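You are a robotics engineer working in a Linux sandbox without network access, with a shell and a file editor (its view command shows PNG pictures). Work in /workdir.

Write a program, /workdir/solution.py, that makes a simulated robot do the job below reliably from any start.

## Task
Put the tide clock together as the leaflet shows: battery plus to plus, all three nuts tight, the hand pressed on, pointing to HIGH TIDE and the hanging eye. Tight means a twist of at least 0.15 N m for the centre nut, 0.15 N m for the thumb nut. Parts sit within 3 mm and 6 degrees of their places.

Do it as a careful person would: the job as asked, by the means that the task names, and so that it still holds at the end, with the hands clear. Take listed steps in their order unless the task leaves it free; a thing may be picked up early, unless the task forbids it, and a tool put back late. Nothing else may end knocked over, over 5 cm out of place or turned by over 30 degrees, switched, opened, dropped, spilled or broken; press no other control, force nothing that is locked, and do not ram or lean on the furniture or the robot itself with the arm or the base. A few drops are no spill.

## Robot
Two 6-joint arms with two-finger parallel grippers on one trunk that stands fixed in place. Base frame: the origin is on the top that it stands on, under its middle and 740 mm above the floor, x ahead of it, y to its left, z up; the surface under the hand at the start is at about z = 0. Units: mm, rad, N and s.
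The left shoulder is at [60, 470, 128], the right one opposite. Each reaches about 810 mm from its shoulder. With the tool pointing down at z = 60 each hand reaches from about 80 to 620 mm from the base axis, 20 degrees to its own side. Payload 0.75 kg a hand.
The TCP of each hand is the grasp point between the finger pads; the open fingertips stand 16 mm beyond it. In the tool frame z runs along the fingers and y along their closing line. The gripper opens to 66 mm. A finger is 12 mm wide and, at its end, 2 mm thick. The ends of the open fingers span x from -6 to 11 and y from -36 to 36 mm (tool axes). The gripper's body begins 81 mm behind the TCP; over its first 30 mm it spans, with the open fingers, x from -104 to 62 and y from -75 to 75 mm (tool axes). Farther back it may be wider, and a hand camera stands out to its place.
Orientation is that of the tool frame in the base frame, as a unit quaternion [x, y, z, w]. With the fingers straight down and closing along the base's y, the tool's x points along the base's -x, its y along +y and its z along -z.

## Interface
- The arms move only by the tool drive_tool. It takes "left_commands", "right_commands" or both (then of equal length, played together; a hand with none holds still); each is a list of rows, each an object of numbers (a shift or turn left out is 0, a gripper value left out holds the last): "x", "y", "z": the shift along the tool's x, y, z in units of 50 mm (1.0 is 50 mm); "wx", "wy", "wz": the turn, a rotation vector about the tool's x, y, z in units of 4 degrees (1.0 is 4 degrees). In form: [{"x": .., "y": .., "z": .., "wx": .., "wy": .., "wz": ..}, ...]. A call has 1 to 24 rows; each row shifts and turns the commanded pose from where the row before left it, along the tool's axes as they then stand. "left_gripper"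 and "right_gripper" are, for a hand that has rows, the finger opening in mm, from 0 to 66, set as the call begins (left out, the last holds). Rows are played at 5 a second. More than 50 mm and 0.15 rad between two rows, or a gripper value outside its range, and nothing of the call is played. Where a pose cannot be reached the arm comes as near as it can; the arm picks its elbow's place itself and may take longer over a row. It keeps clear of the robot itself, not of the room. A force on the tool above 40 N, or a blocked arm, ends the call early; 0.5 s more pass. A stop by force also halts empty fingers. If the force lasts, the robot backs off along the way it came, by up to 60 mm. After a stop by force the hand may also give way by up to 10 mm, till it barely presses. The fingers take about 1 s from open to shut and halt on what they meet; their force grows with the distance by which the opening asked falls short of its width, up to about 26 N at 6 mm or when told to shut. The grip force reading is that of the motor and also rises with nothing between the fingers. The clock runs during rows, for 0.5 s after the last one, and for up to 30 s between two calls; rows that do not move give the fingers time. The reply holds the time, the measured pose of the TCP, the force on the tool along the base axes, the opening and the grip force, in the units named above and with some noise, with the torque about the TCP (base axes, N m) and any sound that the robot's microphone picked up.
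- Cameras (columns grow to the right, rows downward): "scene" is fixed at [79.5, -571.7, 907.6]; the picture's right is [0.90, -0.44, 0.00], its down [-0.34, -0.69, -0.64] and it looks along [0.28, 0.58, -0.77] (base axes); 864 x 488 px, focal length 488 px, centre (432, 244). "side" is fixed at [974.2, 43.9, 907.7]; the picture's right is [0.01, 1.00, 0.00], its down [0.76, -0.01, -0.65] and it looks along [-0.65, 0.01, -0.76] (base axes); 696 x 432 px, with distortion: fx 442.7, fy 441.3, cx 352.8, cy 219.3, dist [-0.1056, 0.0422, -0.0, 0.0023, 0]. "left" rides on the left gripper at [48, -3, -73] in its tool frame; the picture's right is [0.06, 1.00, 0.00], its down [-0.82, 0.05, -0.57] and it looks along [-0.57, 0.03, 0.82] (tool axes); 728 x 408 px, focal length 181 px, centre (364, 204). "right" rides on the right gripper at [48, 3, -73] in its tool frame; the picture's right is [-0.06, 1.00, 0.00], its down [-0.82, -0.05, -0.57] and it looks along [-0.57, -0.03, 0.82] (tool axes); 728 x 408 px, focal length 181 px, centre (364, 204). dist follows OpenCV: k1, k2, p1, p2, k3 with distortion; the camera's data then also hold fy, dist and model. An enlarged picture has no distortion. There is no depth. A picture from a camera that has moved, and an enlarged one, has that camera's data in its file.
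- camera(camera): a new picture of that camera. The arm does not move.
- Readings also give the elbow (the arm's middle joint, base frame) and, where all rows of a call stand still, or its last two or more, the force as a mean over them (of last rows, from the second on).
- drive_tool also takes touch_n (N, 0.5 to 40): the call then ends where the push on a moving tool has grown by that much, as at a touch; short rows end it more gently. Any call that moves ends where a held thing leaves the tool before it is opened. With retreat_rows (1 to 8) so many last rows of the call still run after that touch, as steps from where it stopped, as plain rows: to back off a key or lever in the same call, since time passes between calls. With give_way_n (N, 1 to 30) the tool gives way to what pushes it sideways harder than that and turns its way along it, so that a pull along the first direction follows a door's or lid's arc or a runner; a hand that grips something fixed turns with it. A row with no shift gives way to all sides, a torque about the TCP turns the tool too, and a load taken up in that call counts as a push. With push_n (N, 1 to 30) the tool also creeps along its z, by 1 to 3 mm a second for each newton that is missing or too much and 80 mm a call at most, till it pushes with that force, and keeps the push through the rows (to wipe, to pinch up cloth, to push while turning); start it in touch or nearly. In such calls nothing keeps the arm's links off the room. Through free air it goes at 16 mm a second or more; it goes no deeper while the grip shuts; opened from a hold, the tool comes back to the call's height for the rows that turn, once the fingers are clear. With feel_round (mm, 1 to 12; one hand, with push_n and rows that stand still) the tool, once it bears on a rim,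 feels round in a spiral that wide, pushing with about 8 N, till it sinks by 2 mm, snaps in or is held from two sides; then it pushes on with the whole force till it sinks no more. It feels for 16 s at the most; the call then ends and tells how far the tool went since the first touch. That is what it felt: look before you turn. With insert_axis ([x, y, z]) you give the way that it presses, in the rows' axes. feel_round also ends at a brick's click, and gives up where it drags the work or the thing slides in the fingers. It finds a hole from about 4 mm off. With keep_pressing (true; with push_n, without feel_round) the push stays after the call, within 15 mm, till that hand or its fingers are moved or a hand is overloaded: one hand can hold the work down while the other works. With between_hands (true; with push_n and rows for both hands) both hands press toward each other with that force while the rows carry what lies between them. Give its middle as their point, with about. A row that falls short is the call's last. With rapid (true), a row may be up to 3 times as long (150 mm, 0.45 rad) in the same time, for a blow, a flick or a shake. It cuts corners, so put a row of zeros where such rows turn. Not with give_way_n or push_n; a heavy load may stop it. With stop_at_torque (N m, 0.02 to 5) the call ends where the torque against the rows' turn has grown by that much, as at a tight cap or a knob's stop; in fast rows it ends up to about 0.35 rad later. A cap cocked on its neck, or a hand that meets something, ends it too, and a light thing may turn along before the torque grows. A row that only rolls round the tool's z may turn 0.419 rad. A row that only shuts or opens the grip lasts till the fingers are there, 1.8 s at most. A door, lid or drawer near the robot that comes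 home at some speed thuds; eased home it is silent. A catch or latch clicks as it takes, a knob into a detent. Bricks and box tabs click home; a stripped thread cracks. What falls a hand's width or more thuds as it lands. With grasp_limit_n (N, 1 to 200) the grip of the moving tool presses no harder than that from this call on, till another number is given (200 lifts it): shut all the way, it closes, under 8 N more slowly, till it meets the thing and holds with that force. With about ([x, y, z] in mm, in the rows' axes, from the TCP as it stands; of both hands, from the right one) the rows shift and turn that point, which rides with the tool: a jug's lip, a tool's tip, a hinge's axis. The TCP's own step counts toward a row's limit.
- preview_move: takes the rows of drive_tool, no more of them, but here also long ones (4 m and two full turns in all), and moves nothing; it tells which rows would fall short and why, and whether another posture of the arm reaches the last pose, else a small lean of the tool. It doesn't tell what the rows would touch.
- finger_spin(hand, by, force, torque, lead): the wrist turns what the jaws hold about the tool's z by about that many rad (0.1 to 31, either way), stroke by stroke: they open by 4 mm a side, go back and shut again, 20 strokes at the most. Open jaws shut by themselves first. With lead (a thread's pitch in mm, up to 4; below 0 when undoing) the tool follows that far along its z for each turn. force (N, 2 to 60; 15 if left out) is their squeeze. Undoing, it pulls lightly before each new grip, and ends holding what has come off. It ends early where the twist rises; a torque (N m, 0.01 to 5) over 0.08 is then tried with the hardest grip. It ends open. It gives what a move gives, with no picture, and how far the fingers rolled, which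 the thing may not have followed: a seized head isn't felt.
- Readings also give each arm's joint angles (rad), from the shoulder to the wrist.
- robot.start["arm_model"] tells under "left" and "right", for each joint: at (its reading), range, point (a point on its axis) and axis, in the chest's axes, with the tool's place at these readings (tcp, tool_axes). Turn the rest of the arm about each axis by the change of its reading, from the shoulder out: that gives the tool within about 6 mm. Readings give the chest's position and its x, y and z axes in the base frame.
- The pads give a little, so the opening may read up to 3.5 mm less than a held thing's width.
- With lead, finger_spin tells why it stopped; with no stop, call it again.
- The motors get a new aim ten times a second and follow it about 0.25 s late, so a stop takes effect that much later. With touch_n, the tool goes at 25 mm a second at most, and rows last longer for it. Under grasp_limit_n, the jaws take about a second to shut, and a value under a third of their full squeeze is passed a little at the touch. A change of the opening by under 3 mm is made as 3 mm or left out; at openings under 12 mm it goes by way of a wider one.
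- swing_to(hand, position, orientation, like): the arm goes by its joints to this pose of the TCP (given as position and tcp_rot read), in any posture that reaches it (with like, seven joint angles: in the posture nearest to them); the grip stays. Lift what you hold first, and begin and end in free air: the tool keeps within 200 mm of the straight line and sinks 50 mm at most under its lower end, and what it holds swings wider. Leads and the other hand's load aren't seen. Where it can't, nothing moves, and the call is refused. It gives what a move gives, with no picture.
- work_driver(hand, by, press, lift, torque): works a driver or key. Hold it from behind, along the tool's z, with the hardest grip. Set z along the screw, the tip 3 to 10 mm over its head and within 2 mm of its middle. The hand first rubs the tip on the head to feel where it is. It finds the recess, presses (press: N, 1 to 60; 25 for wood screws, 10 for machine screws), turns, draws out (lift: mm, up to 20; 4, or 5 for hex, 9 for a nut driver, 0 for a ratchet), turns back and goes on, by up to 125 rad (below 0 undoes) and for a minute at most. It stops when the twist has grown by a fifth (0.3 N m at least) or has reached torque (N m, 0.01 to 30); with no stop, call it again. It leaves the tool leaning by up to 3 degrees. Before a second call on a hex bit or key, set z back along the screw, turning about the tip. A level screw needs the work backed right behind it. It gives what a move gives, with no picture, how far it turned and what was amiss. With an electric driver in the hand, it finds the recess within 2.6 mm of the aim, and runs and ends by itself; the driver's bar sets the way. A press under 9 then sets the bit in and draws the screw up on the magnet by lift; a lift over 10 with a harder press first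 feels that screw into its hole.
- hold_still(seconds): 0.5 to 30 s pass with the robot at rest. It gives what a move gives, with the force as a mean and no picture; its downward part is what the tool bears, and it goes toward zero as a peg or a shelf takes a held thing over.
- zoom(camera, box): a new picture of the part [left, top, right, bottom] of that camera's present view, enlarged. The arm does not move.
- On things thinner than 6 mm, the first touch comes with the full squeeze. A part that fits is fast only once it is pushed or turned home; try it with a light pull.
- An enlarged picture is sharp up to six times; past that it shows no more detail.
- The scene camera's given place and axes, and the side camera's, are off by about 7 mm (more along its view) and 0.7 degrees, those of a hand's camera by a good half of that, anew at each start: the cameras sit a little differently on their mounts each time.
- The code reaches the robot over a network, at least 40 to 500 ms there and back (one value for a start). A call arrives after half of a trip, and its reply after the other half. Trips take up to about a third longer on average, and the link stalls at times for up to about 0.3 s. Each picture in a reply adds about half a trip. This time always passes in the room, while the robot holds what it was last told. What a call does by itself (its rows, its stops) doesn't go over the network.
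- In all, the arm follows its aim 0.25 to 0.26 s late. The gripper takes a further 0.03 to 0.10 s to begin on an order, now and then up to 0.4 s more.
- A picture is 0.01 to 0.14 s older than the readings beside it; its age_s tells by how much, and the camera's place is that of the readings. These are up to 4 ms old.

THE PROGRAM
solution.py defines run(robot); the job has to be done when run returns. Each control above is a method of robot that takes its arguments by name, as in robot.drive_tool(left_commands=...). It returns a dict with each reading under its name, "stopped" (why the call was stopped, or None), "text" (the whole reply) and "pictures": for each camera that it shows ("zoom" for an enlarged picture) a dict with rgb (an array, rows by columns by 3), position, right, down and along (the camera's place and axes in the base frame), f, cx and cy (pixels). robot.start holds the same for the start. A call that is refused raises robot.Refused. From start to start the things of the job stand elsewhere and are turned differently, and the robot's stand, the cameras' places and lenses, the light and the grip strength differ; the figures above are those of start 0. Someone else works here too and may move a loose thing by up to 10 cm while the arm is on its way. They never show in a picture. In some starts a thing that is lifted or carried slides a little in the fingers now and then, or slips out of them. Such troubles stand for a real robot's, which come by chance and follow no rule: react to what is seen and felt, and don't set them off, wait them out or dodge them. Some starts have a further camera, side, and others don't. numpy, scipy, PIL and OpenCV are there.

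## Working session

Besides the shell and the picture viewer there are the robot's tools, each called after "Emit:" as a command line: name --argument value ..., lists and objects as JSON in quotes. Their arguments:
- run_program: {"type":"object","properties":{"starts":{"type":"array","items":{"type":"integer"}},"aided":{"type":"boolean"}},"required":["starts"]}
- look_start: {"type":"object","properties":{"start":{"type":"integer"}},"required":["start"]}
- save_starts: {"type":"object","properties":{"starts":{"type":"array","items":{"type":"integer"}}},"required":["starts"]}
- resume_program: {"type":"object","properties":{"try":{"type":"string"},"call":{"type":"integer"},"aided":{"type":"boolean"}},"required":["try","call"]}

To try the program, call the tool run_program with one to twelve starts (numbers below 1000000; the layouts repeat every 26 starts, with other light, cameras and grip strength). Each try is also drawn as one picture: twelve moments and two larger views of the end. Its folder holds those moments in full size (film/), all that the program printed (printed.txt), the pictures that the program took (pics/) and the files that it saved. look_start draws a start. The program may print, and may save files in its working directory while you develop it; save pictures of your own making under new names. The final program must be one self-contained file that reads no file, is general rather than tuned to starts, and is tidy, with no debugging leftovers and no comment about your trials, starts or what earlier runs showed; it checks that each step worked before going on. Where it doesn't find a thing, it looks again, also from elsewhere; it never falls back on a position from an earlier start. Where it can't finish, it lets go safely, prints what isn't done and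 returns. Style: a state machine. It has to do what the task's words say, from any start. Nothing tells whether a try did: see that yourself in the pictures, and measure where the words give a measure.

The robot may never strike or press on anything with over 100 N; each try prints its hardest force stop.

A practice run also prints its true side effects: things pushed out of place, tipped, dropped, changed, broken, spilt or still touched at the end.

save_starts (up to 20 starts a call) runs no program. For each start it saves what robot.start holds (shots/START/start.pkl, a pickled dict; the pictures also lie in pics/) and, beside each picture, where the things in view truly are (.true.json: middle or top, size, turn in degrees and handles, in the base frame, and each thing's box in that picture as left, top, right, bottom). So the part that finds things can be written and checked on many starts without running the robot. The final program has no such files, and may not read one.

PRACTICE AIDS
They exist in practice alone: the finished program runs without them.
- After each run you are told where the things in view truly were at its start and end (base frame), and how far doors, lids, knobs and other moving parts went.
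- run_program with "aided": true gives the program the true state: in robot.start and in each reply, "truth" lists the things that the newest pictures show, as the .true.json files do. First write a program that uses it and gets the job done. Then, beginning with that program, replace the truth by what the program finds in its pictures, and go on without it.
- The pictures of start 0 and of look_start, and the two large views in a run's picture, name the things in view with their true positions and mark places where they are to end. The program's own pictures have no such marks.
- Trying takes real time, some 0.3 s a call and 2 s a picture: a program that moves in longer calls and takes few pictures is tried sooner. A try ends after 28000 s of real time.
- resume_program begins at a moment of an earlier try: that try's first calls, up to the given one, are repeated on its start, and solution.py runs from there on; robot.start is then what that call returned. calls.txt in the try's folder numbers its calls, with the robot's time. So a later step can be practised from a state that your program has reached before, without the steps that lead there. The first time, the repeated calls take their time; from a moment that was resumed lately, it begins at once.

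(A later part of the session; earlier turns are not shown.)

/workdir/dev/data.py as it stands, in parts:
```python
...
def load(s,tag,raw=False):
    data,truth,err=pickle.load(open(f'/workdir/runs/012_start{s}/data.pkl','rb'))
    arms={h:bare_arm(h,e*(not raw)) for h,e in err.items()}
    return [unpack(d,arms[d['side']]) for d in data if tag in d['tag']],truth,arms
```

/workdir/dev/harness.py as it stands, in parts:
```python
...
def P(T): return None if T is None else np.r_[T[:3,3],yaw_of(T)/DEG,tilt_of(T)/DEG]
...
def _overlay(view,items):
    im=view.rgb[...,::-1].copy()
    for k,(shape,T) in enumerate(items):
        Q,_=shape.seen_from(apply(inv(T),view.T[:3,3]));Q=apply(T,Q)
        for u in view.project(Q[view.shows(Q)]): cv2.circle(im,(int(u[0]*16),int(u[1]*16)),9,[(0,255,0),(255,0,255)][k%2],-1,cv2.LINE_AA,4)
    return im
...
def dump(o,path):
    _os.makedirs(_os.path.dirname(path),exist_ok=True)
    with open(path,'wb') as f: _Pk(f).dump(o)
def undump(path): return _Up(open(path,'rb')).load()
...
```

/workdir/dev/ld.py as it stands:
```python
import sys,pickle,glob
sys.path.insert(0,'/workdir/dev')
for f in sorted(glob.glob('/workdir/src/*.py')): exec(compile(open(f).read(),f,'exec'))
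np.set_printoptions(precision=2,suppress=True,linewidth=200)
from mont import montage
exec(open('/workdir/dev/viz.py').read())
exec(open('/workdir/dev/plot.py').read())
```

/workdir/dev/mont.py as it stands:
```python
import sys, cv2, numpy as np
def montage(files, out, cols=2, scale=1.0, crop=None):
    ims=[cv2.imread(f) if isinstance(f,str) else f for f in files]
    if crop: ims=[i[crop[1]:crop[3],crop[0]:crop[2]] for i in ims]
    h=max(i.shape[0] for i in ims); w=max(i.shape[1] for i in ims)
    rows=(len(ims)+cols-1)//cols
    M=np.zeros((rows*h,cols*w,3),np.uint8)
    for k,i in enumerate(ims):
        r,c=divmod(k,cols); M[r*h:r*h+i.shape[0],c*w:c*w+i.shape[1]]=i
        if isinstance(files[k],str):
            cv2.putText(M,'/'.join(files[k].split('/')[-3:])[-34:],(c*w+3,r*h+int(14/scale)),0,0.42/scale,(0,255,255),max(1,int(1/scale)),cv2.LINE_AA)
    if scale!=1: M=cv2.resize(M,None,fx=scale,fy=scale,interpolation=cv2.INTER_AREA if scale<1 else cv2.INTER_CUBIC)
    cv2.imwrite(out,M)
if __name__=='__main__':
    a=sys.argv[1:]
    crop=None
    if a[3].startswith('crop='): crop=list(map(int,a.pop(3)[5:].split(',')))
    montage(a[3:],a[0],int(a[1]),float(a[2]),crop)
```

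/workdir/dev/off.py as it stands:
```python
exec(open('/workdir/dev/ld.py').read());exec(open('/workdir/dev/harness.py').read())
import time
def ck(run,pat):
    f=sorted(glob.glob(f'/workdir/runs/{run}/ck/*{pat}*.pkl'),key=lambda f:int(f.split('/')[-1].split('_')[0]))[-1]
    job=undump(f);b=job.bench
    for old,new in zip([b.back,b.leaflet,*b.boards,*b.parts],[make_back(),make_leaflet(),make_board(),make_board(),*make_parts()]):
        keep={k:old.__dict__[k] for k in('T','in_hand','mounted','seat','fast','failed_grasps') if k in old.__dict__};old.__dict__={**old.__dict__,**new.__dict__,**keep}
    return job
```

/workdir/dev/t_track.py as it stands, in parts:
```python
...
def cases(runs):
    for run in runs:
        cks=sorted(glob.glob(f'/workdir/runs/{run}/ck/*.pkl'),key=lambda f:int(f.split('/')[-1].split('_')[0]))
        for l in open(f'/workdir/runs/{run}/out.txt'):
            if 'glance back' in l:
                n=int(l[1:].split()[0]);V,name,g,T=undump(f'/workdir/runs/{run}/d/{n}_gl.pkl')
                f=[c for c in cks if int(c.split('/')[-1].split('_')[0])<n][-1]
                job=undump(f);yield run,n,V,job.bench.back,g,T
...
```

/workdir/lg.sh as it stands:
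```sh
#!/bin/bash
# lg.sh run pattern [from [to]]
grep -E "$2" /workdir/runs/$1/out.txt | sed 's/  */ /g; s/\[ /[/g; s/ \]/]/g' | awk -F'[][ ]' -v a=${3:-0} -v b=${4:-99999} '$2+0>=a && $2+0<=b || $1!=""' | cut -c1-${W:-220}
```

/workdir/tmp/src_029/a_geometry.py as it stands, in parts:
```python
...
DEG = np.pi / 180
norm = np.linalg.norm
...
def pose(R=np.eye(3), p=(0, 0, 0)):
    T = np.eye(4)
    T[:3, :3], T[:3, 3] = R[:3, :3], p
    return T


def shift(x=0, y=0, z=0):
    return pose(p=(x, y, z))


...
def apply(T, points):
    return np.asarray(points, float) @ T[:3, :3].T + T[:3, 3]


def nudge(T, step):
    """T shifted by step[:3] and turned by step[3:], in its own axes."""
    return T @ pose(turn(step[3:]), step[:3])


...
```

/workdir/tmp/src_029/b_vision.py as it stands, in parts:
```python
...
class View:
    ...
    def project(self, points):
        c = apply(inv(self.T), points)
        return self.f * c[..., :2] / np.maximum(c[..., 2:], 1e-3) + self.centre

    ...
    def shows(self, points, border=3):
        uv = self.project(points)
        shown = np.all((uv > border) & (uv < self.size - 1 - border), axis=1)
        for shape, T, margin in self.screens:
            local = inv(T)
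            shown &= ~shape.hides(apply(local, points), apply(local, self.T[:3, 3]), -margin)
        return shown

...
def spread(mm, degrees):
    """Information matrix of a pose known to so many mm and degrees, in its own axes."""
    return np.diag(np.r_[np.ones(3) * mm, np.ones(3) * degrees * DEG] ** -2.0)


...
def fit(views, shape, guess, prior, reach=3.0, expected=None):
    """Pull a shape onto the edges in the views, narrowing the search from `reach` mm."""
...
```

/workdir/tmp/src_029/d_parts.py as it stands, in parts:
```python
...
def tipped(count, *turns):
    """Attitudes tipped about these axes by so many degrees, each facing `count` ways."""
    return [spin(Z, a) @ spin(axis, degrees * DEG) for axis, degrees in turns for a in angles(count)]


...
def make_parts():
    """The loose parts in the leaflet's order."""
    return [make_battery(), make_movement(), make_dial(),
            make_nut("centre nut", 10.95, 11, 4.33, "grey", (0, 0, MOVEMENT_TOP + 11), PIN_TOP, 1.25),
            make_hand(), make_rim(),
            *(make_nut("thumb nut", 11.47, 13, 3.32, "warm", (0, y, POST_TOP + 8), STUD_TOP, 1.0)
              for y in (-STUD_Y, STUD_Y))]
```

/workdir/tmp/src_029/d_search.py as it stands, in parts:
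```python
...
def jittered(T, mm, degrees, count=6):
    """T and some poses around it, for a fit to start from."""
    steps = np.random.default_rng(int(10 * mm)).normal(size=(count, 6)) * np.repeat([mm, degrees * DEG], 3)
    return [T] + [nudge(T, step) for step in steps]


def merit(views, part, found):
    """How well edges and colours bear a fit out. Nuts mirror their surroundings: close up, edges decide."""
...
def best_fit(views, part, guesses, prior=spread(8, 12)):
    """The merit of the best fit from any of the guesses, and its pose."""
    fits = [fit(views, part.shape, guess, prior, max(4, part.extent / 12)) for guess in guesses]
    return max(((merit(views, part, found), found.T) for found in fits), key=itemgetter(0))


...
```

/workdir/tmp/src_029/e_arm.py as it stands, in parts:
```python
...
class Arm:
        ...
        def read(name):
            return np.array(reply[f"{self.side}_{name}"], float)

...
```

View /workdir/tmp/m.png

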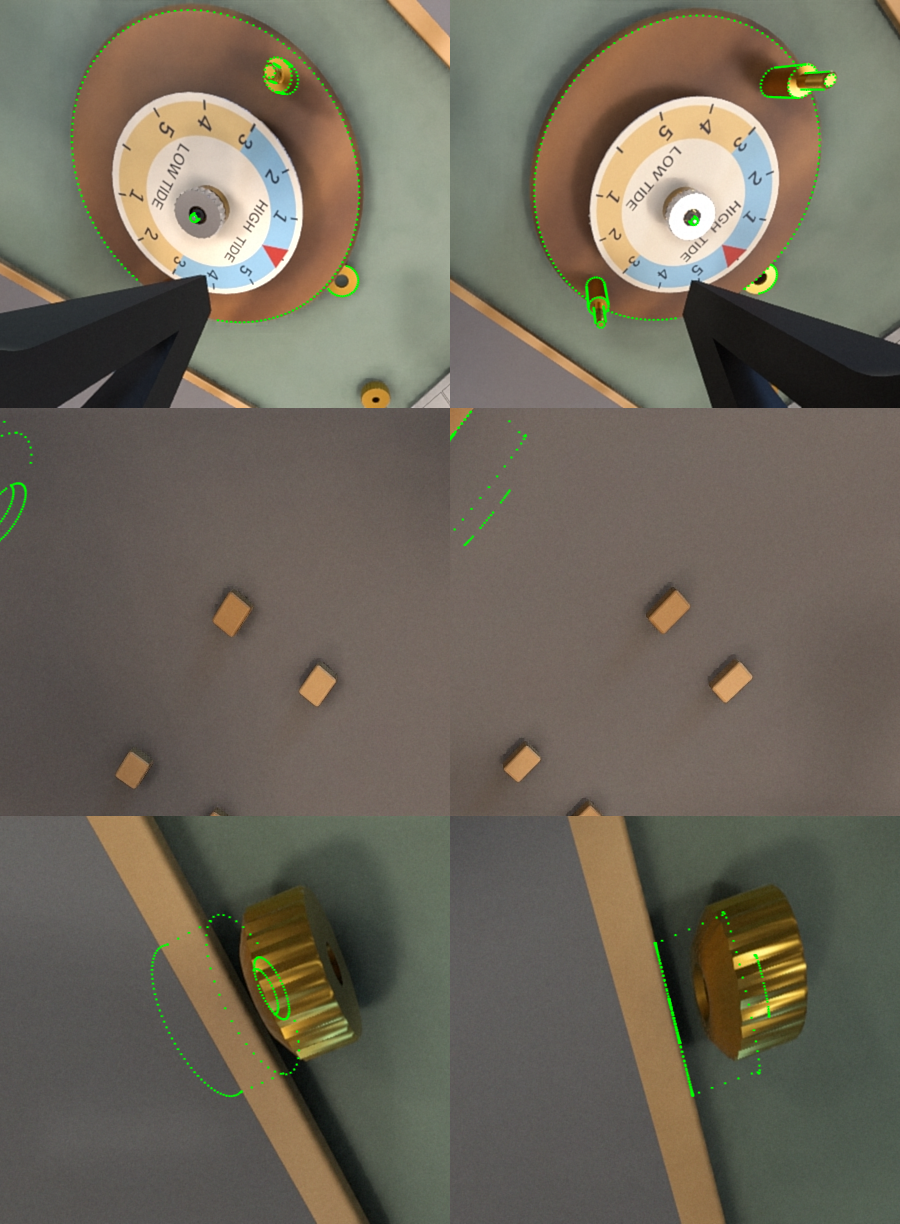

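```bash
cd /workdir && W=200 ./lg.sh 029_start111 '=====|inspect|cand thumb|TROUBLE' 520 640 | head -40; W=200 ./lg.sh 029_start111 'cand thumb' 0 100; echo; W=200 ./lg.sh 029_start106 'inspect|cand mov|TROUBLE|plan|INJECT|glance' 150 700 | cut -c1-170 | head -60
```

```text
[521 1255] ===== LOCATE_BACK rim cpu 288
[526 1266] inspect back [311.73 83.27 0.23 -0.38 0.] marks [0.73] [[318, 85, 35, -91]]
[526 1266] ===== CHOOSE rim cpu 298
[526 1266] ===== LOCATE rim cpu 298
[530 1281] inspect rim [311.56 83.64 18. 179.15 0.] marks [0.91] [[311, 85, 37, -91]] off [-0.17 0.37 -0.23 0. 0. -0.47] [[318, 85, 35, -91]]
[530 1281] ===== CHECK rim cpu 301
[530 1281] ===== CHOOSE rim cpu 301
[530 1281] ===== LOCATE thumbnut cpu 301
[535 1294] inspect thumb nut None marks [0.46] [[186, -307, 11, -3], [159, -145, 11, 87]]
[537 1308] cand thumb nut [(0.42, [160.0, -147.0, 17.0]), (0.25, [176.0, -41.0, 17.0]), (0.14, [180.0, -207.0, 12.0])]
[541 1314] inspect thumb nut None marks [0.51] [[186, -307, 11, -3], [159, -145, 11, 87]]
[545 1330] inspect thumb nut None marks [0.26] [[186, -307, 11, -3], [159, -145, 11, 87]]
[547 1343] cand thumb nut [(0.37, [158.0, -150.0, 14.0]), (0.21, [178.0, -41.0, 15.0]), (0.17, [177.0, -73.0, 12.0])]
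[551 1349] inspect thumb nut None marks [0.48] [[186, -307, 11, -3], [159, -145, 11, 87]]
[555 1364] inspect thumb nut None marks [0.48] [[186, -307, 11, -3], [159, -145, 11, 87]]
[559 1382] inspect thumb nut None marks [0.52] [[186, -307, 11, -3], [159, -145, 11, 87]]
[581 1429] cand thumb nut [(0.53, [398.0, 84.0, 16.0]), (0.47, [156.0, -148.0, 17.0]), (0.39, [184.0, -308.0, 16.0])]
[581 1429] cand thumb nut [(0.53, [398.0, 84.0, 16.0]), (0.47, [156.0, -148.0, 17.0]), (0.39, [184.0, -308.0, 16.0])]
[581 1429] cand thumb nut [(0.53, [398.0, 84.0, 16.0]), (0.47, [156.0, -148.0, 17.0]), (0.39, [184.0, -308.0, 16.0])]
[585 1449] inspect thumb nut None marks [0.33] [[186, -307, 11, -3], [159, -145, 11, 87]]
[590 1479] inspect thumb nut None marks [0.5] [[186, -307, 11, -3], [159, -145, 11, 87]]
[594 1494] inspect thumb nut None marks [0.44] [[186, -307, 11, -3], [159, -145, 11, 87]]
[598 1511] inspect thumb nut None marks [0.29] [[186, -307, 11, -3], [159, -145, 11, 87]]
[601 1527] cand thumb nut [(0.42, [395.0, 84.0, 15.0]), (0.34, [377.0, 91.0, 54.0]), (0.34, [349.0, 144.0, 36.0])]
[605 1535] inspect thumb nut None marks [0.3] [[186, -307, 11, -3], [159, -145, 11, 87]]
[609 1562] inspect thumb nut None marks [0.35] [[186, -307, 11, -3], [159, -145, 11, 87]]
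[613 1588] inspect thumb nut None marks [0.35] [[186, -307, 11, -3], [159, -145, 11, 87]]
[613 1588] TROUBLE the thumb nut isn't to be seen
[613 1588] ===== RECOVER thumbnut cpu 506
[613 1588] ===== LOCATE_BACK thumbnut cpu 507
[617 1616] inspect back [311.92 83.24 -0.09 -0.8 0.] marks [0.77] [[318, 85, 35, -91]]
[617 1616] ===== CHOOSE thumbnut cpu 512
[617 1616] ===== LOCATE thumbnut cpu 512
[622 1631] inspect thumb nut None marks [0.45] [[186, -307, 11, -3], [159, -145, 11, 87]]
[624 1644] cand thumb nut [(0.41, [160.0, -147.0, 17.0]), (0.19, [176.0, -41.0, 17.0]), (0.1, [171.0, -135.0, 17.0])]
[628 1650] inspect thumb nut None marks [0.31] [[186, -307, 11, -3], [159, -145, 11, 87]]
[630 1663] cand thumb nut [(0.32, [159.0, -148.0, 17.0]), (0.21, [178.0, -41.0, 16.0]), (0.13, [167.0, -101.0, 12.0])]
[634 1670] inspect thumb nut None marks [0.45] [[186, -307, 11, -3], [159, -145, 11, 87]]
[638 1686] inspect thumb nut None marks [0.45] [[186, -307, 11, -3], [159, -145, 11, 87]]
[78 169] cand thumb nut [(0.92, [172.0, -145.0, 17.0]), (0.52, [402.0, 92.0, 15.0]), (0.51, [453.0, -528.0, 16.0])]
[78 169] cand thumb nut [(0.92, [172.0, -145.0, 17.0]), (0.52, [402.0, 92.0, 15.0]), (0.51, [453.0, -528.0, 16.0])]

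[155 365] load movement 0.78 change [-0.46 1.33 -1.3 0.4 0.63 0.44] vs plan [-0.45 0.14 1.36 0.37 -0.67 -0.15] w 42.9
[156 368] INJECT movement mid [320.45 366.3 140.97 92.87 2.62]
[158 371] TROUBLE injected drop movement mid
[163 378] inspect back [288.53 97.36 0.03 -0.77 0.] marks [0.83] [[305, 100, 35, -90]]
[167 389] inspect movement None marks [0.33] [[300, 341, 30, 15]]
[169 403] cand movement [(0.39, [300.0, 100.0, 3.0]), (0.29, [291.0, 357.0, 5.0]), (0.28, [286.0, 330.0, 25.0])]
[173 411] inspect movement None marks [0.4] [[300, 341, 30, 15]]
[177 437] inspect movement None marks [0.49] [[300, 341, 30, 15]]
[179 451] cand movement [(0.43, [294.0, 341.0, 2.0]), (0.29, [299.0, 95.0, 9.0])]
[183 458] inspect movement None marks [0.17] [[300, 341, 30, 15]]
[187 470] inspect movement None marks [0.46] [[300, 341, 30, 15]]
[215 545] cand movement [(0.26, [285.0, 332.0, 25.0]), (0.26, [302.0, 335.0, 25.0])]
[215 545] cand movement [(0.44, [296.0, 338.0, 4.0]), (0.4, [290.0, 101.0, 8.0]), (0.39, [297.0, 361.0, 3.0])]
[219 579] inspect movement None marks [0.46] [[300, 341, 30, 15]]
[223 594] inspect movement None marks [0.44] [[300, 341, 30, 15]]
[227 620] inspect movement None marks [0.19] [[300, 341, 30, 15]]
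[231 632] inspect movement None marks [0.54] [[300, 341, 30, 15]]
[233 650] cand movement [(0.67, [289.0, 102.0, 25.0]), (0.5, [297.0, 82.0, 16.0]), (0.36, [298.0, 64.0, 40.0])]
[237 658] inspect movement [290.84 99.44 44.87 167.69 148.7] marks [0.5] [[300, 341, 30, 15]] off [2.28 2.12 26.84 -170.39 -1.68 47.5] [[305, 100, 35, -90]]
[237 658] plan movement relay 25.15 left lean 0 60 [131.22 159.43 33.4 -85.51 131.13]
[239 681] glance movement False 0.24 31 [0. 0. 0. 0. 0. 0.]
[243 689] inspect movement [289.55 98.45 46.59 166.71 154.67] marks [0.47] [[300, 341, 30, 15]] off [1.01 1.1 28.56 -172.98 -2.56 38.64] [[305, 100, 35, -90]]
[243 689] plan movement relay 15.66 left lean 0 60 [128.86 158.85 30.11 86.61 74.83]
[245 711] glance movement False 0.2 34 [0. 0. 0. 0. 0. 0.]
[249 718] inspect movement None marks [0.49] [[300, 341, 30, 15]]
[253 739] inspect movement None marks [0.52] [[300, 341, 30, 15]]
[255 760] cand movement [(0.64, [308.0, 99.0, 10.0]), (0.25, [292.0, 54.0, 3.0]), (0.13, [381.0, 302.0, 24.0])]
[259 766] inspect movement None marks [0.41] [[300, 341, 30, 15]]
[263 790] inspect movement None marks [0.5] [[300, 341, 30, 15]]
[265 810] cand movement [(0.64, [294.0, 107.0, 26.0]), (0.58, [298.0, 123.0, 17.0]), (0.48, [279.0, 101.0, 24.0])]
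[269 819] inspect movement None marks [0.48] [[300, 341, 30, 15]]
[273 842] inspect movement None marks [0.34] [[300, 341, 30, 15]]
[277 865] inspect movement None marks [0.45] [[300, 341, 30, 15]]
[279 884] cand movement [(0.55, [307.0, 98.0, 11.0]), (0.34, [300.0, 120.0, 3.0]), (0.11, [279.0, 156.0, 3.0])]
[283 892] inspect movement None marks [0.43] [[300, 341, 30, 15]]
[287 915] inspect movement None marks [0.35] [[300, 341, 30, 15]]
[315 986] cand movement [(0.29, [285.0, 332.0, 25.0])]
[315 986] cand movement [(0.48, [317.0, 98.0, 1.0]), (0.42, [290.0, 357.0, 3.0]), (0.39, [300.0, 75.0, 3.0])]
[319 1018] inspect movement None marks [0.48] [[300, 341, 30, 15]]
[323 1042] inspect movement None marks [0.21] [[300, 341, 30, 15]]
[327 1054] inspect movement None marks [0.39] [[300, 341, 30, 15]]
[331 1078] inspect movement None marks [0.16] [[300, 341, 30, 15]]
[333 1088] cand movement [(0.66, [289.0, 101.0, 25.0]), (0.32, [307.0, 54.0, 25.0]), (0.32, [279.0, 62.0, 42.0])]
[337 1097] inspect movement None marks [0.43] [[300, 341, 30, 15]]
[341 1119] inspect movement None marks [0.31] [[300, 341, 30, 15]]
[345 1140] inspect movement [297.82 97.87 38.18 -2.73 145.52] marks [0.54] [[300, 341, 30, 15]] off [9.29 0.64 20.15 -0.13 145.52 -0.77] [[305, 100, 35, -90]]
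[345 1140] plan movement relay 13.24 left lean 0 60 [273.34 643.03 28.25 -135.64 65.52]
[348 1164] glance movement False 0.14 18 [0. 0. 0. 0. 0. 0.]
[352 1172] inspect movement None marks [0.45] [[300, 341, 30, 15]]
[356 1194] inspect movement None marks [0.44] [[300, 341, 30, 15]]
[358 1214] cand movement [(0.61, [308.0, 99.0, 10.0]), (0.44, [301.0, 120.0, 1.0]), (0.42, [297.0, 77.0, 3.0])]
[362 1221] inspect movement None marks [0.5] [[300, 341, 30, 15]]
[366 1242] inspect movement None marks [0.35] [[300, 341, 30, 15]]
[368 1261] cand movement [(0.67, [289.0, 101.0, 25.0]), (0.43, [300.0, 75.0, 4.0]), (0.37, [306.0, 102.0, 2.0])]
[372 1269] inspect movement None marks [0.48] [[300, 341, 30, 15]]
[376 1289] inspect movement None marks [0.42] [[300, 341, 30, 15]]
[380 1310] inspect movement None marks [0.33] [[300, 341, 30, 15]]
[382 1330] cand movement [(0.57, [300.0, 87.0, 11.0]), (0.21, [277.0, 157.0, 3.0]), (0.04, [458.0, 236.0, 25.0])]
[386 1338] inspect movement None marks [0.47] [[300, 341, 30, 15]]
[390 1361] inspect movement None marks [0.32] [[300, 341, 30, 15]]
```

```bash
cd /workdir && python3 dev/mont.py tmp/m.png 3 0.6 runs/029_start111/v/{0533,0535,0539,0541,0557,0559,0592,0594}.png runs/029_start106/v/{0169,0185,0187,0229,0231,0235,0237}.png; ls runs/029_start111/v | tr '\n' ' ' | cut -c1-300
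```

```text
0006.png 0008.png 0010.png 0016.png 0019.png 0021.png 0023.png 0025.png 0028.png 0032.png 0033.png 0035.png 0037.png 0039.png 0042.png 0045.png 0048.png 0051.png 0054.png 0057.png 0058.png 0060.png 0062.png 0064.png 0066.png 0068.png 0070.png 0072.png 0074.png 0076.png 0078.png 0081.png 0083.png 008
```

View /workdir/tmp/m.png

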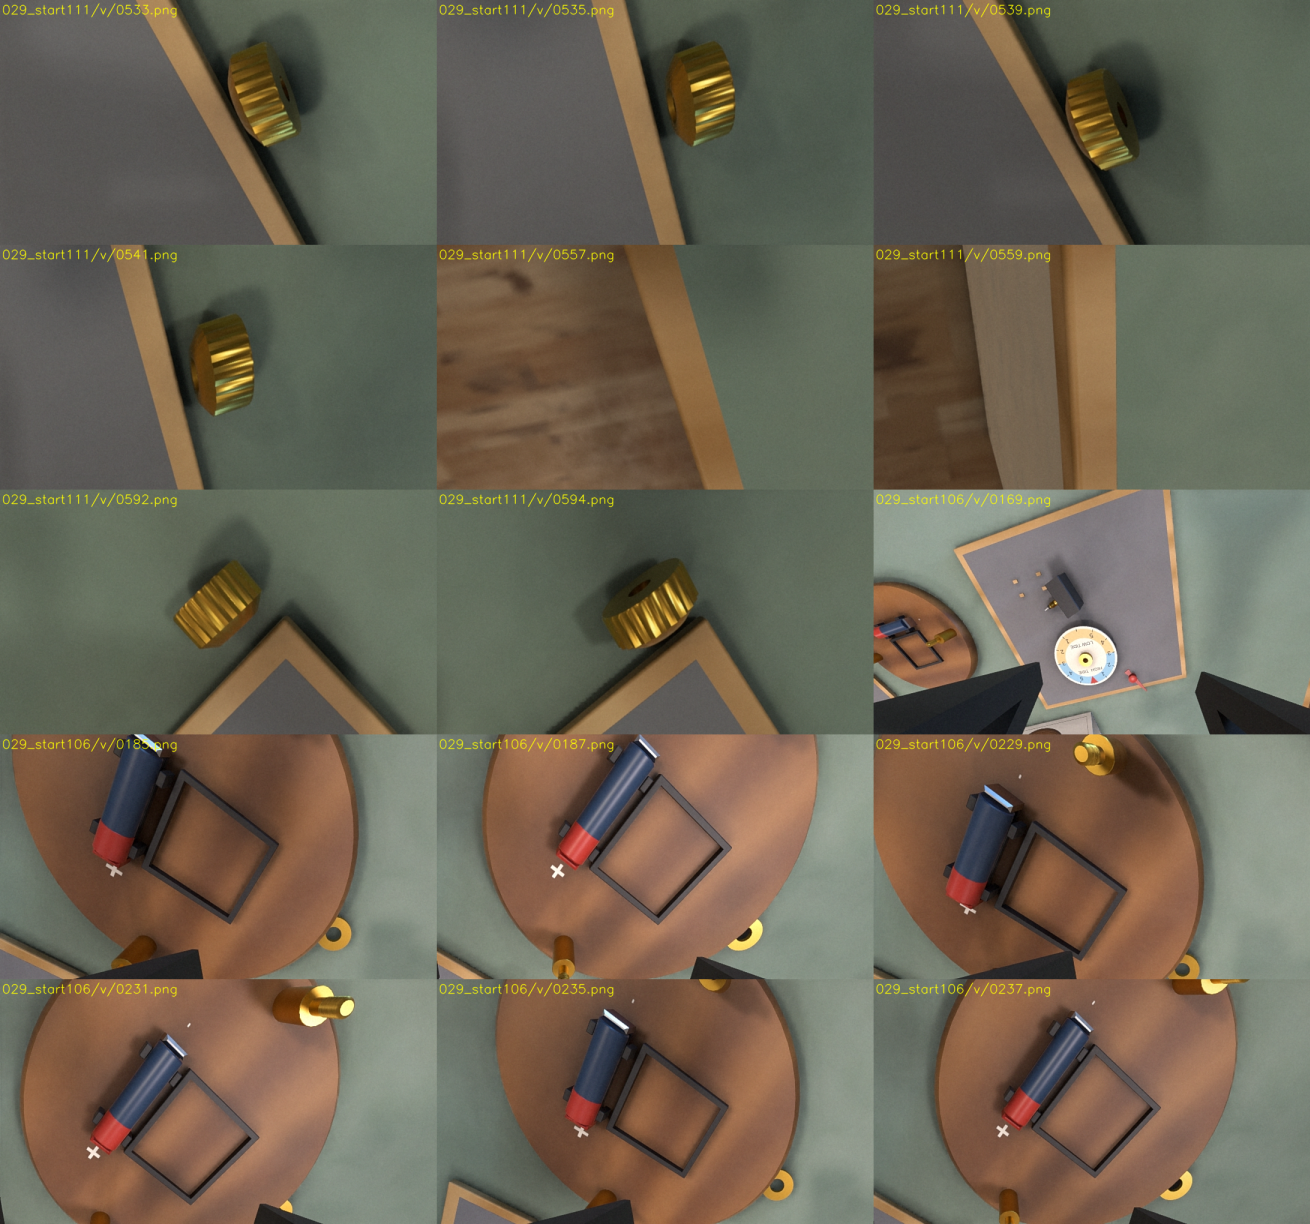

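```bash
cd /workdir && cat > dev/cases.py <<'E'
# list inspections of a part whose truth lay within the views: run start call name result truth
import re,glob,sys,pickle
exec(open('/workdir/dev/off.py').read())
out=[]
for run in sorted(glob.glob('/workdir/runs/0[23][0-9]_start*')):
    if int(run.split('/')[-1][:3])<26: continue
    off=np.zeros(2);num=lambda f:int(f.split('/')[-1].split('_')[0]);files=glob.glob(run+'/d/*_insp.pkl')
    for l in open(run+'/out.txt'):
        m=re.match(r'\[(\d+) \d+\] inspect ([a-z ]+?) (None|\[.*?\]) marks (\[.*?\]) (\[\[.*?\]\]|\[\])',l)
        if not m: continue
        n,name,res,tr=int(m[1]),m[2],None if m[3]=='None' else np.array(m[3][1:-1].split(),float),np.array(eval(m[5]))
        if not len(tr): continue
        if name=='back':
            if res is not None: off=res[:2]+8.5*np.array([np.cos(res[3]*DEG),np.sin(res[3]*DEG)])-tr[0][:2]
            continue
        if res is not None and res[4]<60 or res is not None and name=='battery': continue
        f=min(files,key=lambda f:abs(num(f)+2-n));V,nm,g,T=undump(f)
        if nm!=name: continue
        for t in tr:
            c=np.r_[t[:2]+off,t[2]]
            if all(v.shows(c[None],border=30)[0] for v in V): out.append((f,name,res,c))
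pickle.dump(out,open('/workdir/tmp/cases.pkl','wb'))
from collections import defaultdict
G=defaultdict(list)
for f,name,res,c in out: G[f.split('/')[3],name,tuple(int(x) for x in (c/5).round()*5)].append('-' if res is None else f'{res[4]:.0f}')
for k,v in G.items(): print(*k,' '.join(v))
E
python3 dev/cases.py
```

```text
026_start35 centre nut (180, -30, 45) - - - - - - - - - - - - - - - - - - - - - - - - - - - - - - - - - - - - - - - - - - - - - - - - - - - - - - - - - - - - - - - - - - - - - - - -
026_start35 centre nut (180, -35, 45) - - - - - - - - - - - - - - - - - - - - - - - - - - - - - - - - - - - - - - - - - - - - - - -
026_start36 thumb nut (200, -230, 10) - - - - - - - - - - - - - - - - - - - - - - - - - - - - - - - - - - - - - - - - - - - - - - - - - - - - - - - - - - - -
027_start60 movement (355, 235, 15) - 146
027_start60 movement (145, 165, 10) 135
027_start62 thumb nut (225, 35, 5) - 179
027_start62 thumb nut (155, 95, 10) - - - - - 90
028_start81 movement (395, 430, 30) - 90
028_start82 battery (50, 20, 5) -
028_start83 thumb nut (305, 30, 70) -
028_start84 thumb nut (290, 35, 70) -
028_start87 hand (375, -40, 5) 179
028_start87 hand (375, -35, 5) 179
028_start87 hand (370, -30, 5) 180
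028_start87 hand (365, -25, 5) 180 180
029_start106 movement (290, 340, 30) - - - - - - - - - - - - - - - - - 90
029_start111 thumb nut (160, -145, 10) - - - - - - - - - - - - - - - - - - - - - - - -
029_start111 thumb nut (190, -310, 10) - - - - - - - - -
029_start112 thumb nut (165, 65, 65) 179
029_start112 thumb nut (140, 135, 10) 90
029_start112 thumb nut (100, 175, 10) - - 91
029_start112 thumb nut (50, 205, 10) 90
```

```bash
cd /workdir && cat > dev/t_side.py <<'E'
exec(open('/workdir/dev/off.py').read())
from collections import defaultdict
def cases(per=2):
    G=defaultdict(list)
    for f,name,res,c in pickle.load(open('/workdir/tmp/cases.pkl','rb')): G[f.split('/')[3],name,tuple(int(x) for x in (c/20).round())].append((f,name,c))
    for k,v in G.items():
        if '026_start35' in k[0] or k[1]=='battery': continue
        n=min(len(v),per*(3 if len(v)>8 and '029' in k[0] else 1))
        for i in np.linspace(0,len(v)-1,n).astype(int): yield v[i]
parts={p.name:p for p in make_parts()}
def tile(V,p,U,c):
    out=[]
    for v in V:
        u=v.project(c);r=int(v.f*(p.extent+3)/norm(v.T[:3,3]-c));im=cv2.copyMakeBorder(_overlay(v,[(p.shape,U)]),400,400,400,400,0)
        x,y=(u+400).astype(int);out.append(cv2.resize(im[y-r:y+r,x-r:x+r],(230,230),interpolation=cv2.INTER_AREA))
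    return np.hstack(out)
def sheet(ims,path='/workdir/tmp/m.png',cols=3):
    ims=ims+[0*ims[0]]*(-len(ims)%cols);cv2.imwrite(path,np.vstack([np.hstack(ims[i:i+cols]) for i in range(0,len(ims),cols)]))
if __name__=='__main__':
    ims=[]
    for f,name,c in cases():
        if 'nut' not in name or c[2]!=11: continue
        V,_,g,T=undump(f);p=parts[name]
        m,U=best_fit(V,p,[pose(A,c)@shift(*-p.core) for A in tipped(24,(Y,90))],spread(4,8))
        m,U=best_fit(V,p,jittered(U,1.2,3))
        F=fit(V,p.shape,U,spread(.1,.1),.5);E=[fit([v],p.shape,U,spread(.5,1),1) for v in V]
        print(f[14:-9],P(U),apply(U,p.core)-c,'m %.2f bal'%m,[round(float(e.balance),2) for e in E],'each',[round(float(e.share),2) for e in E]);ims.append(tile(V,p,U,c))
    sheet(ims)
E
python3 dev/t_side.py
```

```text
027_start62/d/723 [155.11  99.66  11.02 -87.1   84.67] [-1.23 -2.24  0.67] m 0.36 bal [0.89, 1.0] each [0.4, 0.45]
027_start62/d/802 [154.87  98.98   8.86 -88.45  83.03] [-1.33 -3.05 -1.29] m 0.34 bal [0.9, 0.03] each [0.32, 0.57]
029_start111/d/533 [ 166.01 -146.77   12.3   169.59   90.66] [-2.21  0.39  1.22] m 0.48 bal [1.0, 0.93] each [0.34, 0.78]
029_start111/d/620 [ 153.73 -142.36   10.63  -22.81   90.7 ] [-1.22  1.83 -0.45] m 0.30 bal [1.0, 1.0] each [0.31, 0.32]
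029_start111/d/709 [ 161.46 -139.19   14.01  -94.13   95.87] [-0.43  0.64  2.29] m 0.33 bal [0.35, 1.0] each [0.47, 0.24]
029_start111/d/792 [ 162.34 -138.84   10.65 -101.44   92.24] [ 0.29  0.97 -0.62] m 0.25 bal [0.59, 0.93] each [0.36, 0.19]
029_start111/d/889 [ 165.42 -146.43   10.77  173.04   90.36] [-2.53  0.71 -0.28] m 0.69 bal [0.95, 0.75] each [0.77, 0.71]
029_start111/d/1012 [ 165.63 -146.27   10.45  176.85   90.42] [-2.55  0.81 -0.6 ] m 0.71 bal [1.0, 0.72] each [0.77, 0.72]
029_start111/d/592 [ 184.93 -301.6    10.67  -93.26   90.35] [-3.67  0.2  -0.38] m 0.67 bal [0.02, 1.0] each [0.65, 0.76]
029_start111/d/640 [ 185.22 -301.8    11.59  -99.07   90.37] [-3.58  0.09  0.54] m 0.67 bal [0.2, 1.0] each [0.63, 0.83]
029_start111/d/727 [ 185.19 -301.99   12.1   -96.14   90.47] [-3.64 -0.2   1.04] m 0.69 bal [0.07, 0.93] each [0.63, 0.82]
029_start111/d/762 [ 188.2  -315.38   11.05   81.29   91.52] [ 0.21  0.39 -0.14] m 0.34 bal [0.62, 1.0] each [0.59, 0.22]
029_start111/d/841 [ 185.11 -301.95   11.38  -97.2    89.56] [-3.52 -0.17  0.44] m 0.62 bal [0.0, 0.91] each [0.57, 0.8]
029_start111/d/1016 [ 185.3  -301.74   10.97  -93.24   90.37] [-3.27 -0.06 -0.07] m 0.65 bal [0.04, 1.0] each [0.65, 0.75]
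029_start112/d/740 [130.81 133.92  11.48   1.93  90.17] [-1.27 -1.    0.46] m 0.53 bal [0.81, 0.51] each [0.8, 0.65]
029_start112/d/761 [100.92 165.48  13.51 106.52  88.15] [-0.83 -1.74  2.74] m 0.23 bal [1.0, 0.9] each [0.23, 0.24]
029_start112/d/773 [ 98.8  178.77  11.97 -95.95  90.78] [-1.23 -2.24  0.88] m 0.49 bal [0.77, 0.25] each [0.69, 0.7]
029_start112/d/794 [ 51.65 208.59   9.5  -90.09  90.5 ] [-0.36 -2.42 -1.56] m 0.32 bal [0.58, 0.63] each [0.46, 0.6]
```

View /workdir/tmp/m.png

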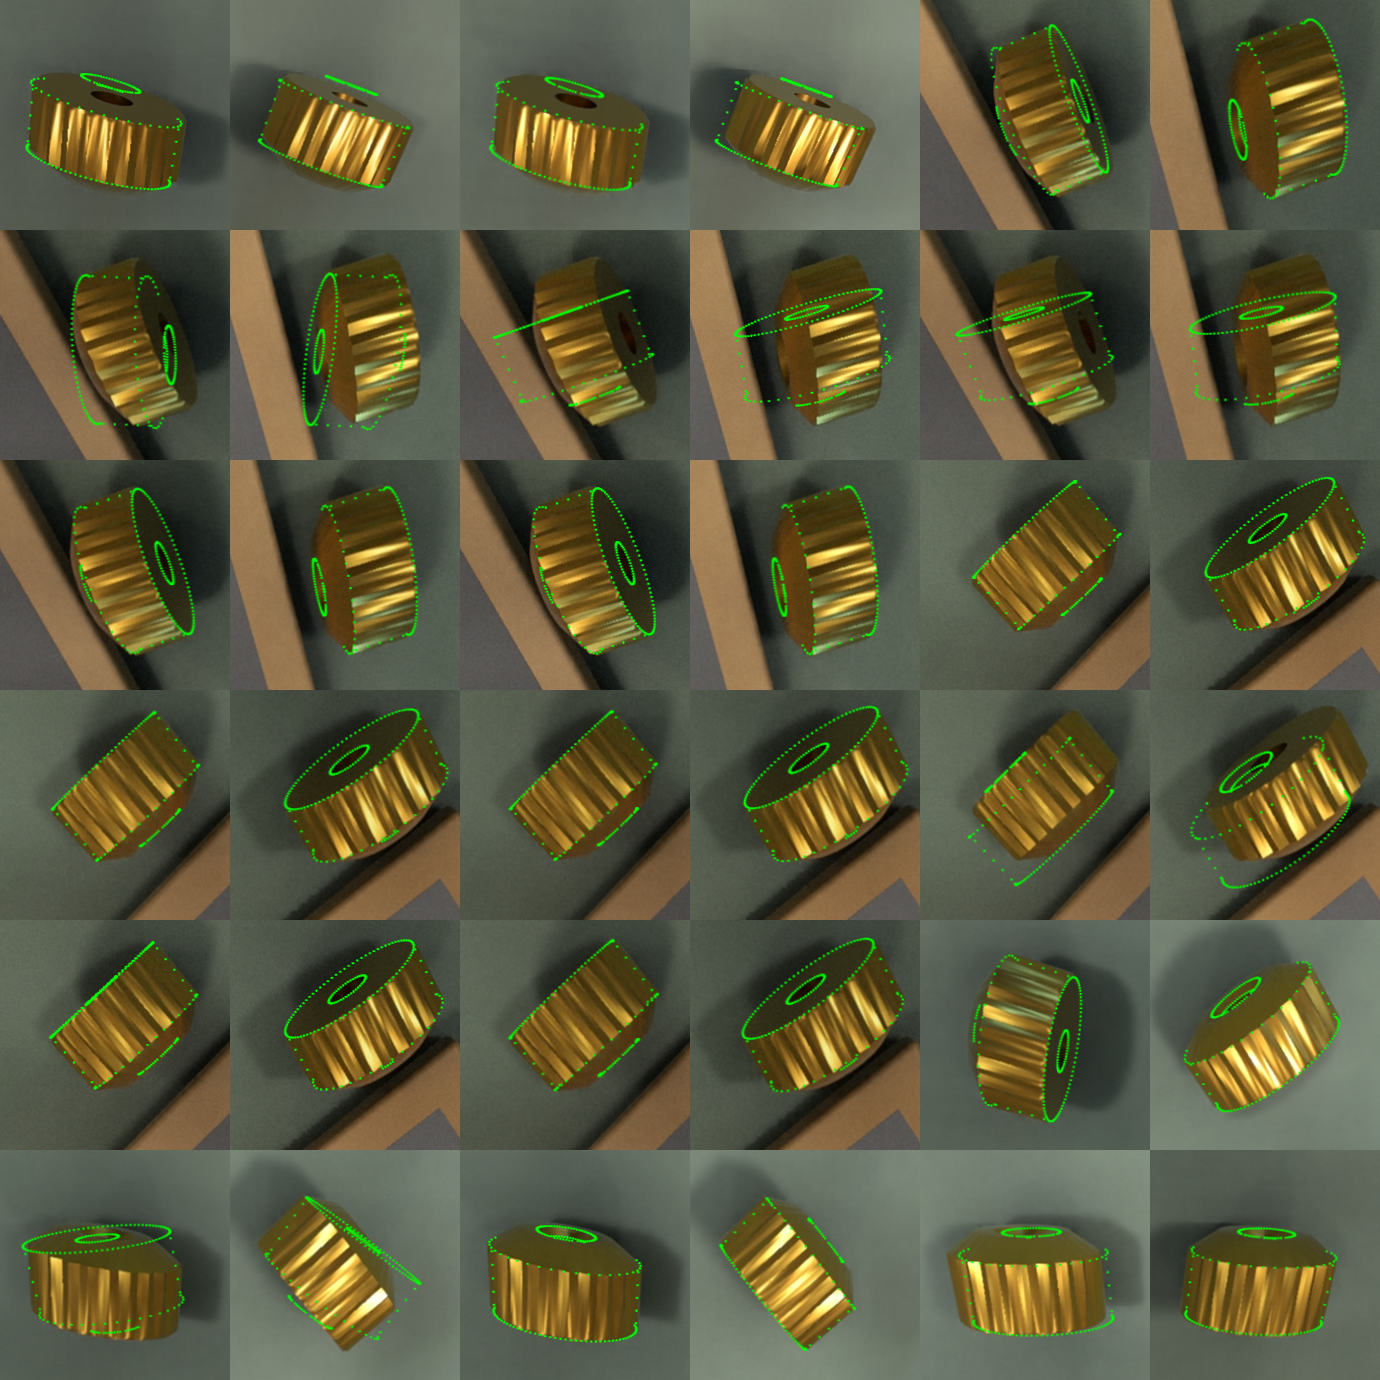

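```bash
cd /workdir && cat > dev/t_ref.py <<'E'
exec(open('/workdir/dev/t_side.py').read().split("if __name__")[0])
k=int(sys.argv[1]);out=[]
for f,name,c in list(cases())[k::2]:
    V,_,g,T=undump(f);p=parts[name];rng=np.random.default_rng(0)
    A=tipped(24,(Y,90)) if p.is_nut and c[2]==11 else [pose(U) for G in p.guises for U in G]
    n=max(2,300//len(A));mid=p.core if name!='hand' else np.array([12,0,5.])
    starts=[nudge(pose(a,c+rng.normal(size=3)*[2,2,1]*(1 if p.is_nut else 2)),np.r_[0,0,0,rng.normal(size=3)*.05])@shift(*-mid) for a in A for _ in range(n)]+([T] if T is not None else [])
    F=[fit(V,p.shape,s,spread(4,8),2 if p.is_nut else 5) for s in starts];m,U=max(((merit(V,p,x),x.T) for x in F),key=itemgetter(0))
    m,U=max((m,U),best_fit(V,p,jittered(U,1.2,3)),key=itemgetter(0))
    print(f[14:-9],name,P(U),'%.2f'%m,flush=True);out.append((f,name,c,U,m))
pickle.dump(out,open(f'/workdir/tmp/ref{k}.pkl','wb'))
E
(python3 dev/t_ref.py 0 > tmp/c1.txt & python3 dev/t_ref.py 1 > tmp/c2.txt; wait); sort tmp/c1.txt tmp/c2.txt
cat > tmp/q.py <<'E'
exec(open('/workdir/dev/t_side.py').read().split("if __name__")[0])
R=sorted(pickle.load(open('tmp/ref0.pkl','rb'))+pickle.load(open('tmp/ref1.pkl','rb')),key=lambda r:r[0])
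sheet([tile(undump(f)[0],parts[n],U,c) for f,n,c,U,m in R if not(n=='thumb nut' and c[2]==11 and m>.6)])
E
python3 tmp/q.py
```

```text
026_start36/d/1750 thumb nut [ 194.76 -221.59   10.28  -67.18   84.22] 0.15
026_start36/d/872 thumb nut [ 190.97 -223.32   11.27  -13.54   90.05] 0.14
027_start60/d/161 movement [343.14 234.47  21.22  -8.78  91.08] 0.28
027_start60/d/167 movement [352.65 242.72  40.53 -93.56 145.88] 0.78
027_start60/d/189 movement [134.62 163.17  35.19  -0.94 134.89] 0.81
027_start62/d/696 thumb nut [221.89  36.83  -0.94  -0.88   2.74] 0.03
027_start62/d/702 thumb nut [196.41  46.01  13.41  79.18 179.34] 0.65
027_start62/d/723 thumb nut [156.28  99.68  11.3  -85.51  84.43] 0.38
027_start62/d/802 thumb nut [156.29  84.76  11.68 106.12  90.12] 0.64
028_start81/d/157 movement [391.85 432.42  40.82 164.   123.27] 0.29
028_start81/d/163 movement [399.25 454.22  21.24  74.89  90.38] 0.59
028_start83/d/523 thumb nut [301.51  27.37  66.18 -40.44  34.36] 0.75
028_start84/d/473 thumb nut [286.87  36.72  66.34 -81.4   33.23] 0.77
028_start87/d/465 hand [364.09 -46.3   11.83 167.86 179.33] 0.71
028_start87/d/485 hand [362.03 -42.85  10.76 133.32 179.49] 0.74
028_start87/d/508 hand [ 356.88  -36.54   11.02 -125.76  179.72] 0.75
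028_start87/d/549 hand [353.27 -32.71  11.07 150.13 179.68] 0.73
029_start106/d/165 movement [287.45 361.74  21.27 103.96  89.67] 0.61
029_start106/d/217 movement [294.43 343.52  20.9  107.18  90.49] 0.35
029_start106/d/329 movement [287.81 361.53  20.58 104.23  89.56] 0.71
029_start106/d/516 movement [269.58 342.87  31.27 -76.83  90.31] 0.31
029_start106/d/532 movement [ 306.84  330.58   28.61 -167.37   81.47] 0.35
029_start106/d/604 movement [287.75 361.49  20.99 104.28  89.33] 0.51
029_start111/d/1012 thumb nut [ 165.62 -146.27   10.46  177.4    90.42] 0.72
029_start111/d/1016 thumb nut [ 185.31 -301.75   10.99  -82.91   90.38] 0.66
029_start111/d/533 thumb nut [ 165.54 -146.14   10.22  175.09   90.24] 0.64
029_start111/d/592 thumb nut [ 184.94 -301.61   10.71  -87.57   90.29] 0.69
029_start111/d/620 thumb nut [ 165.46 -146.35   10.9   177.15   90.22] 0.68
029_start111/d/640 thumb nut [ 185.2  -301.74   11.42  -90.93   90.54] 0.69
029_start111/d/709 thumb nut [ 165.41 -146.32   10.97  175.04   90.38] 0.72
029_start111/d/727 thumb nut [ 185.18 -301.98   12.08  -97.23   90.52] 0.72
029_start111/d/762 thumb nut [ 185.06 -301.71   10.77  -85.17   90.36] 0.68
029_start111/d/792 thumb nut [ 165.36 -146.33   10.31  177.28   90.34] 0.71
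029_start111/d/841 thumb nut [ 185.04 -301.74   10.87  -87.57   90.4 ] 0.63
029_start111/d/889 thumb nut [ 165.42 -146.43   10.77  174.99   90.36] 0.71
029_start112/d/717 thumb nut [191.43  50.08  13.1   -0.24 179.35] 0.67
029_start112/d/740 thumb nut [130.81 133.93  11.47   5.1   90.16] 0.58
029_start112/d/761 thumb nut [ 98.55 178.55  10.74 -87.67  90.24] 0.47
029_start112/d/773 thumb nut [ 98.78 178.74  11.86 -86.8   90.55] 0.56
029_start112/d/794 thumb nut [ 50.77 196.53  13.26  91.59  96.87] 0.36
```

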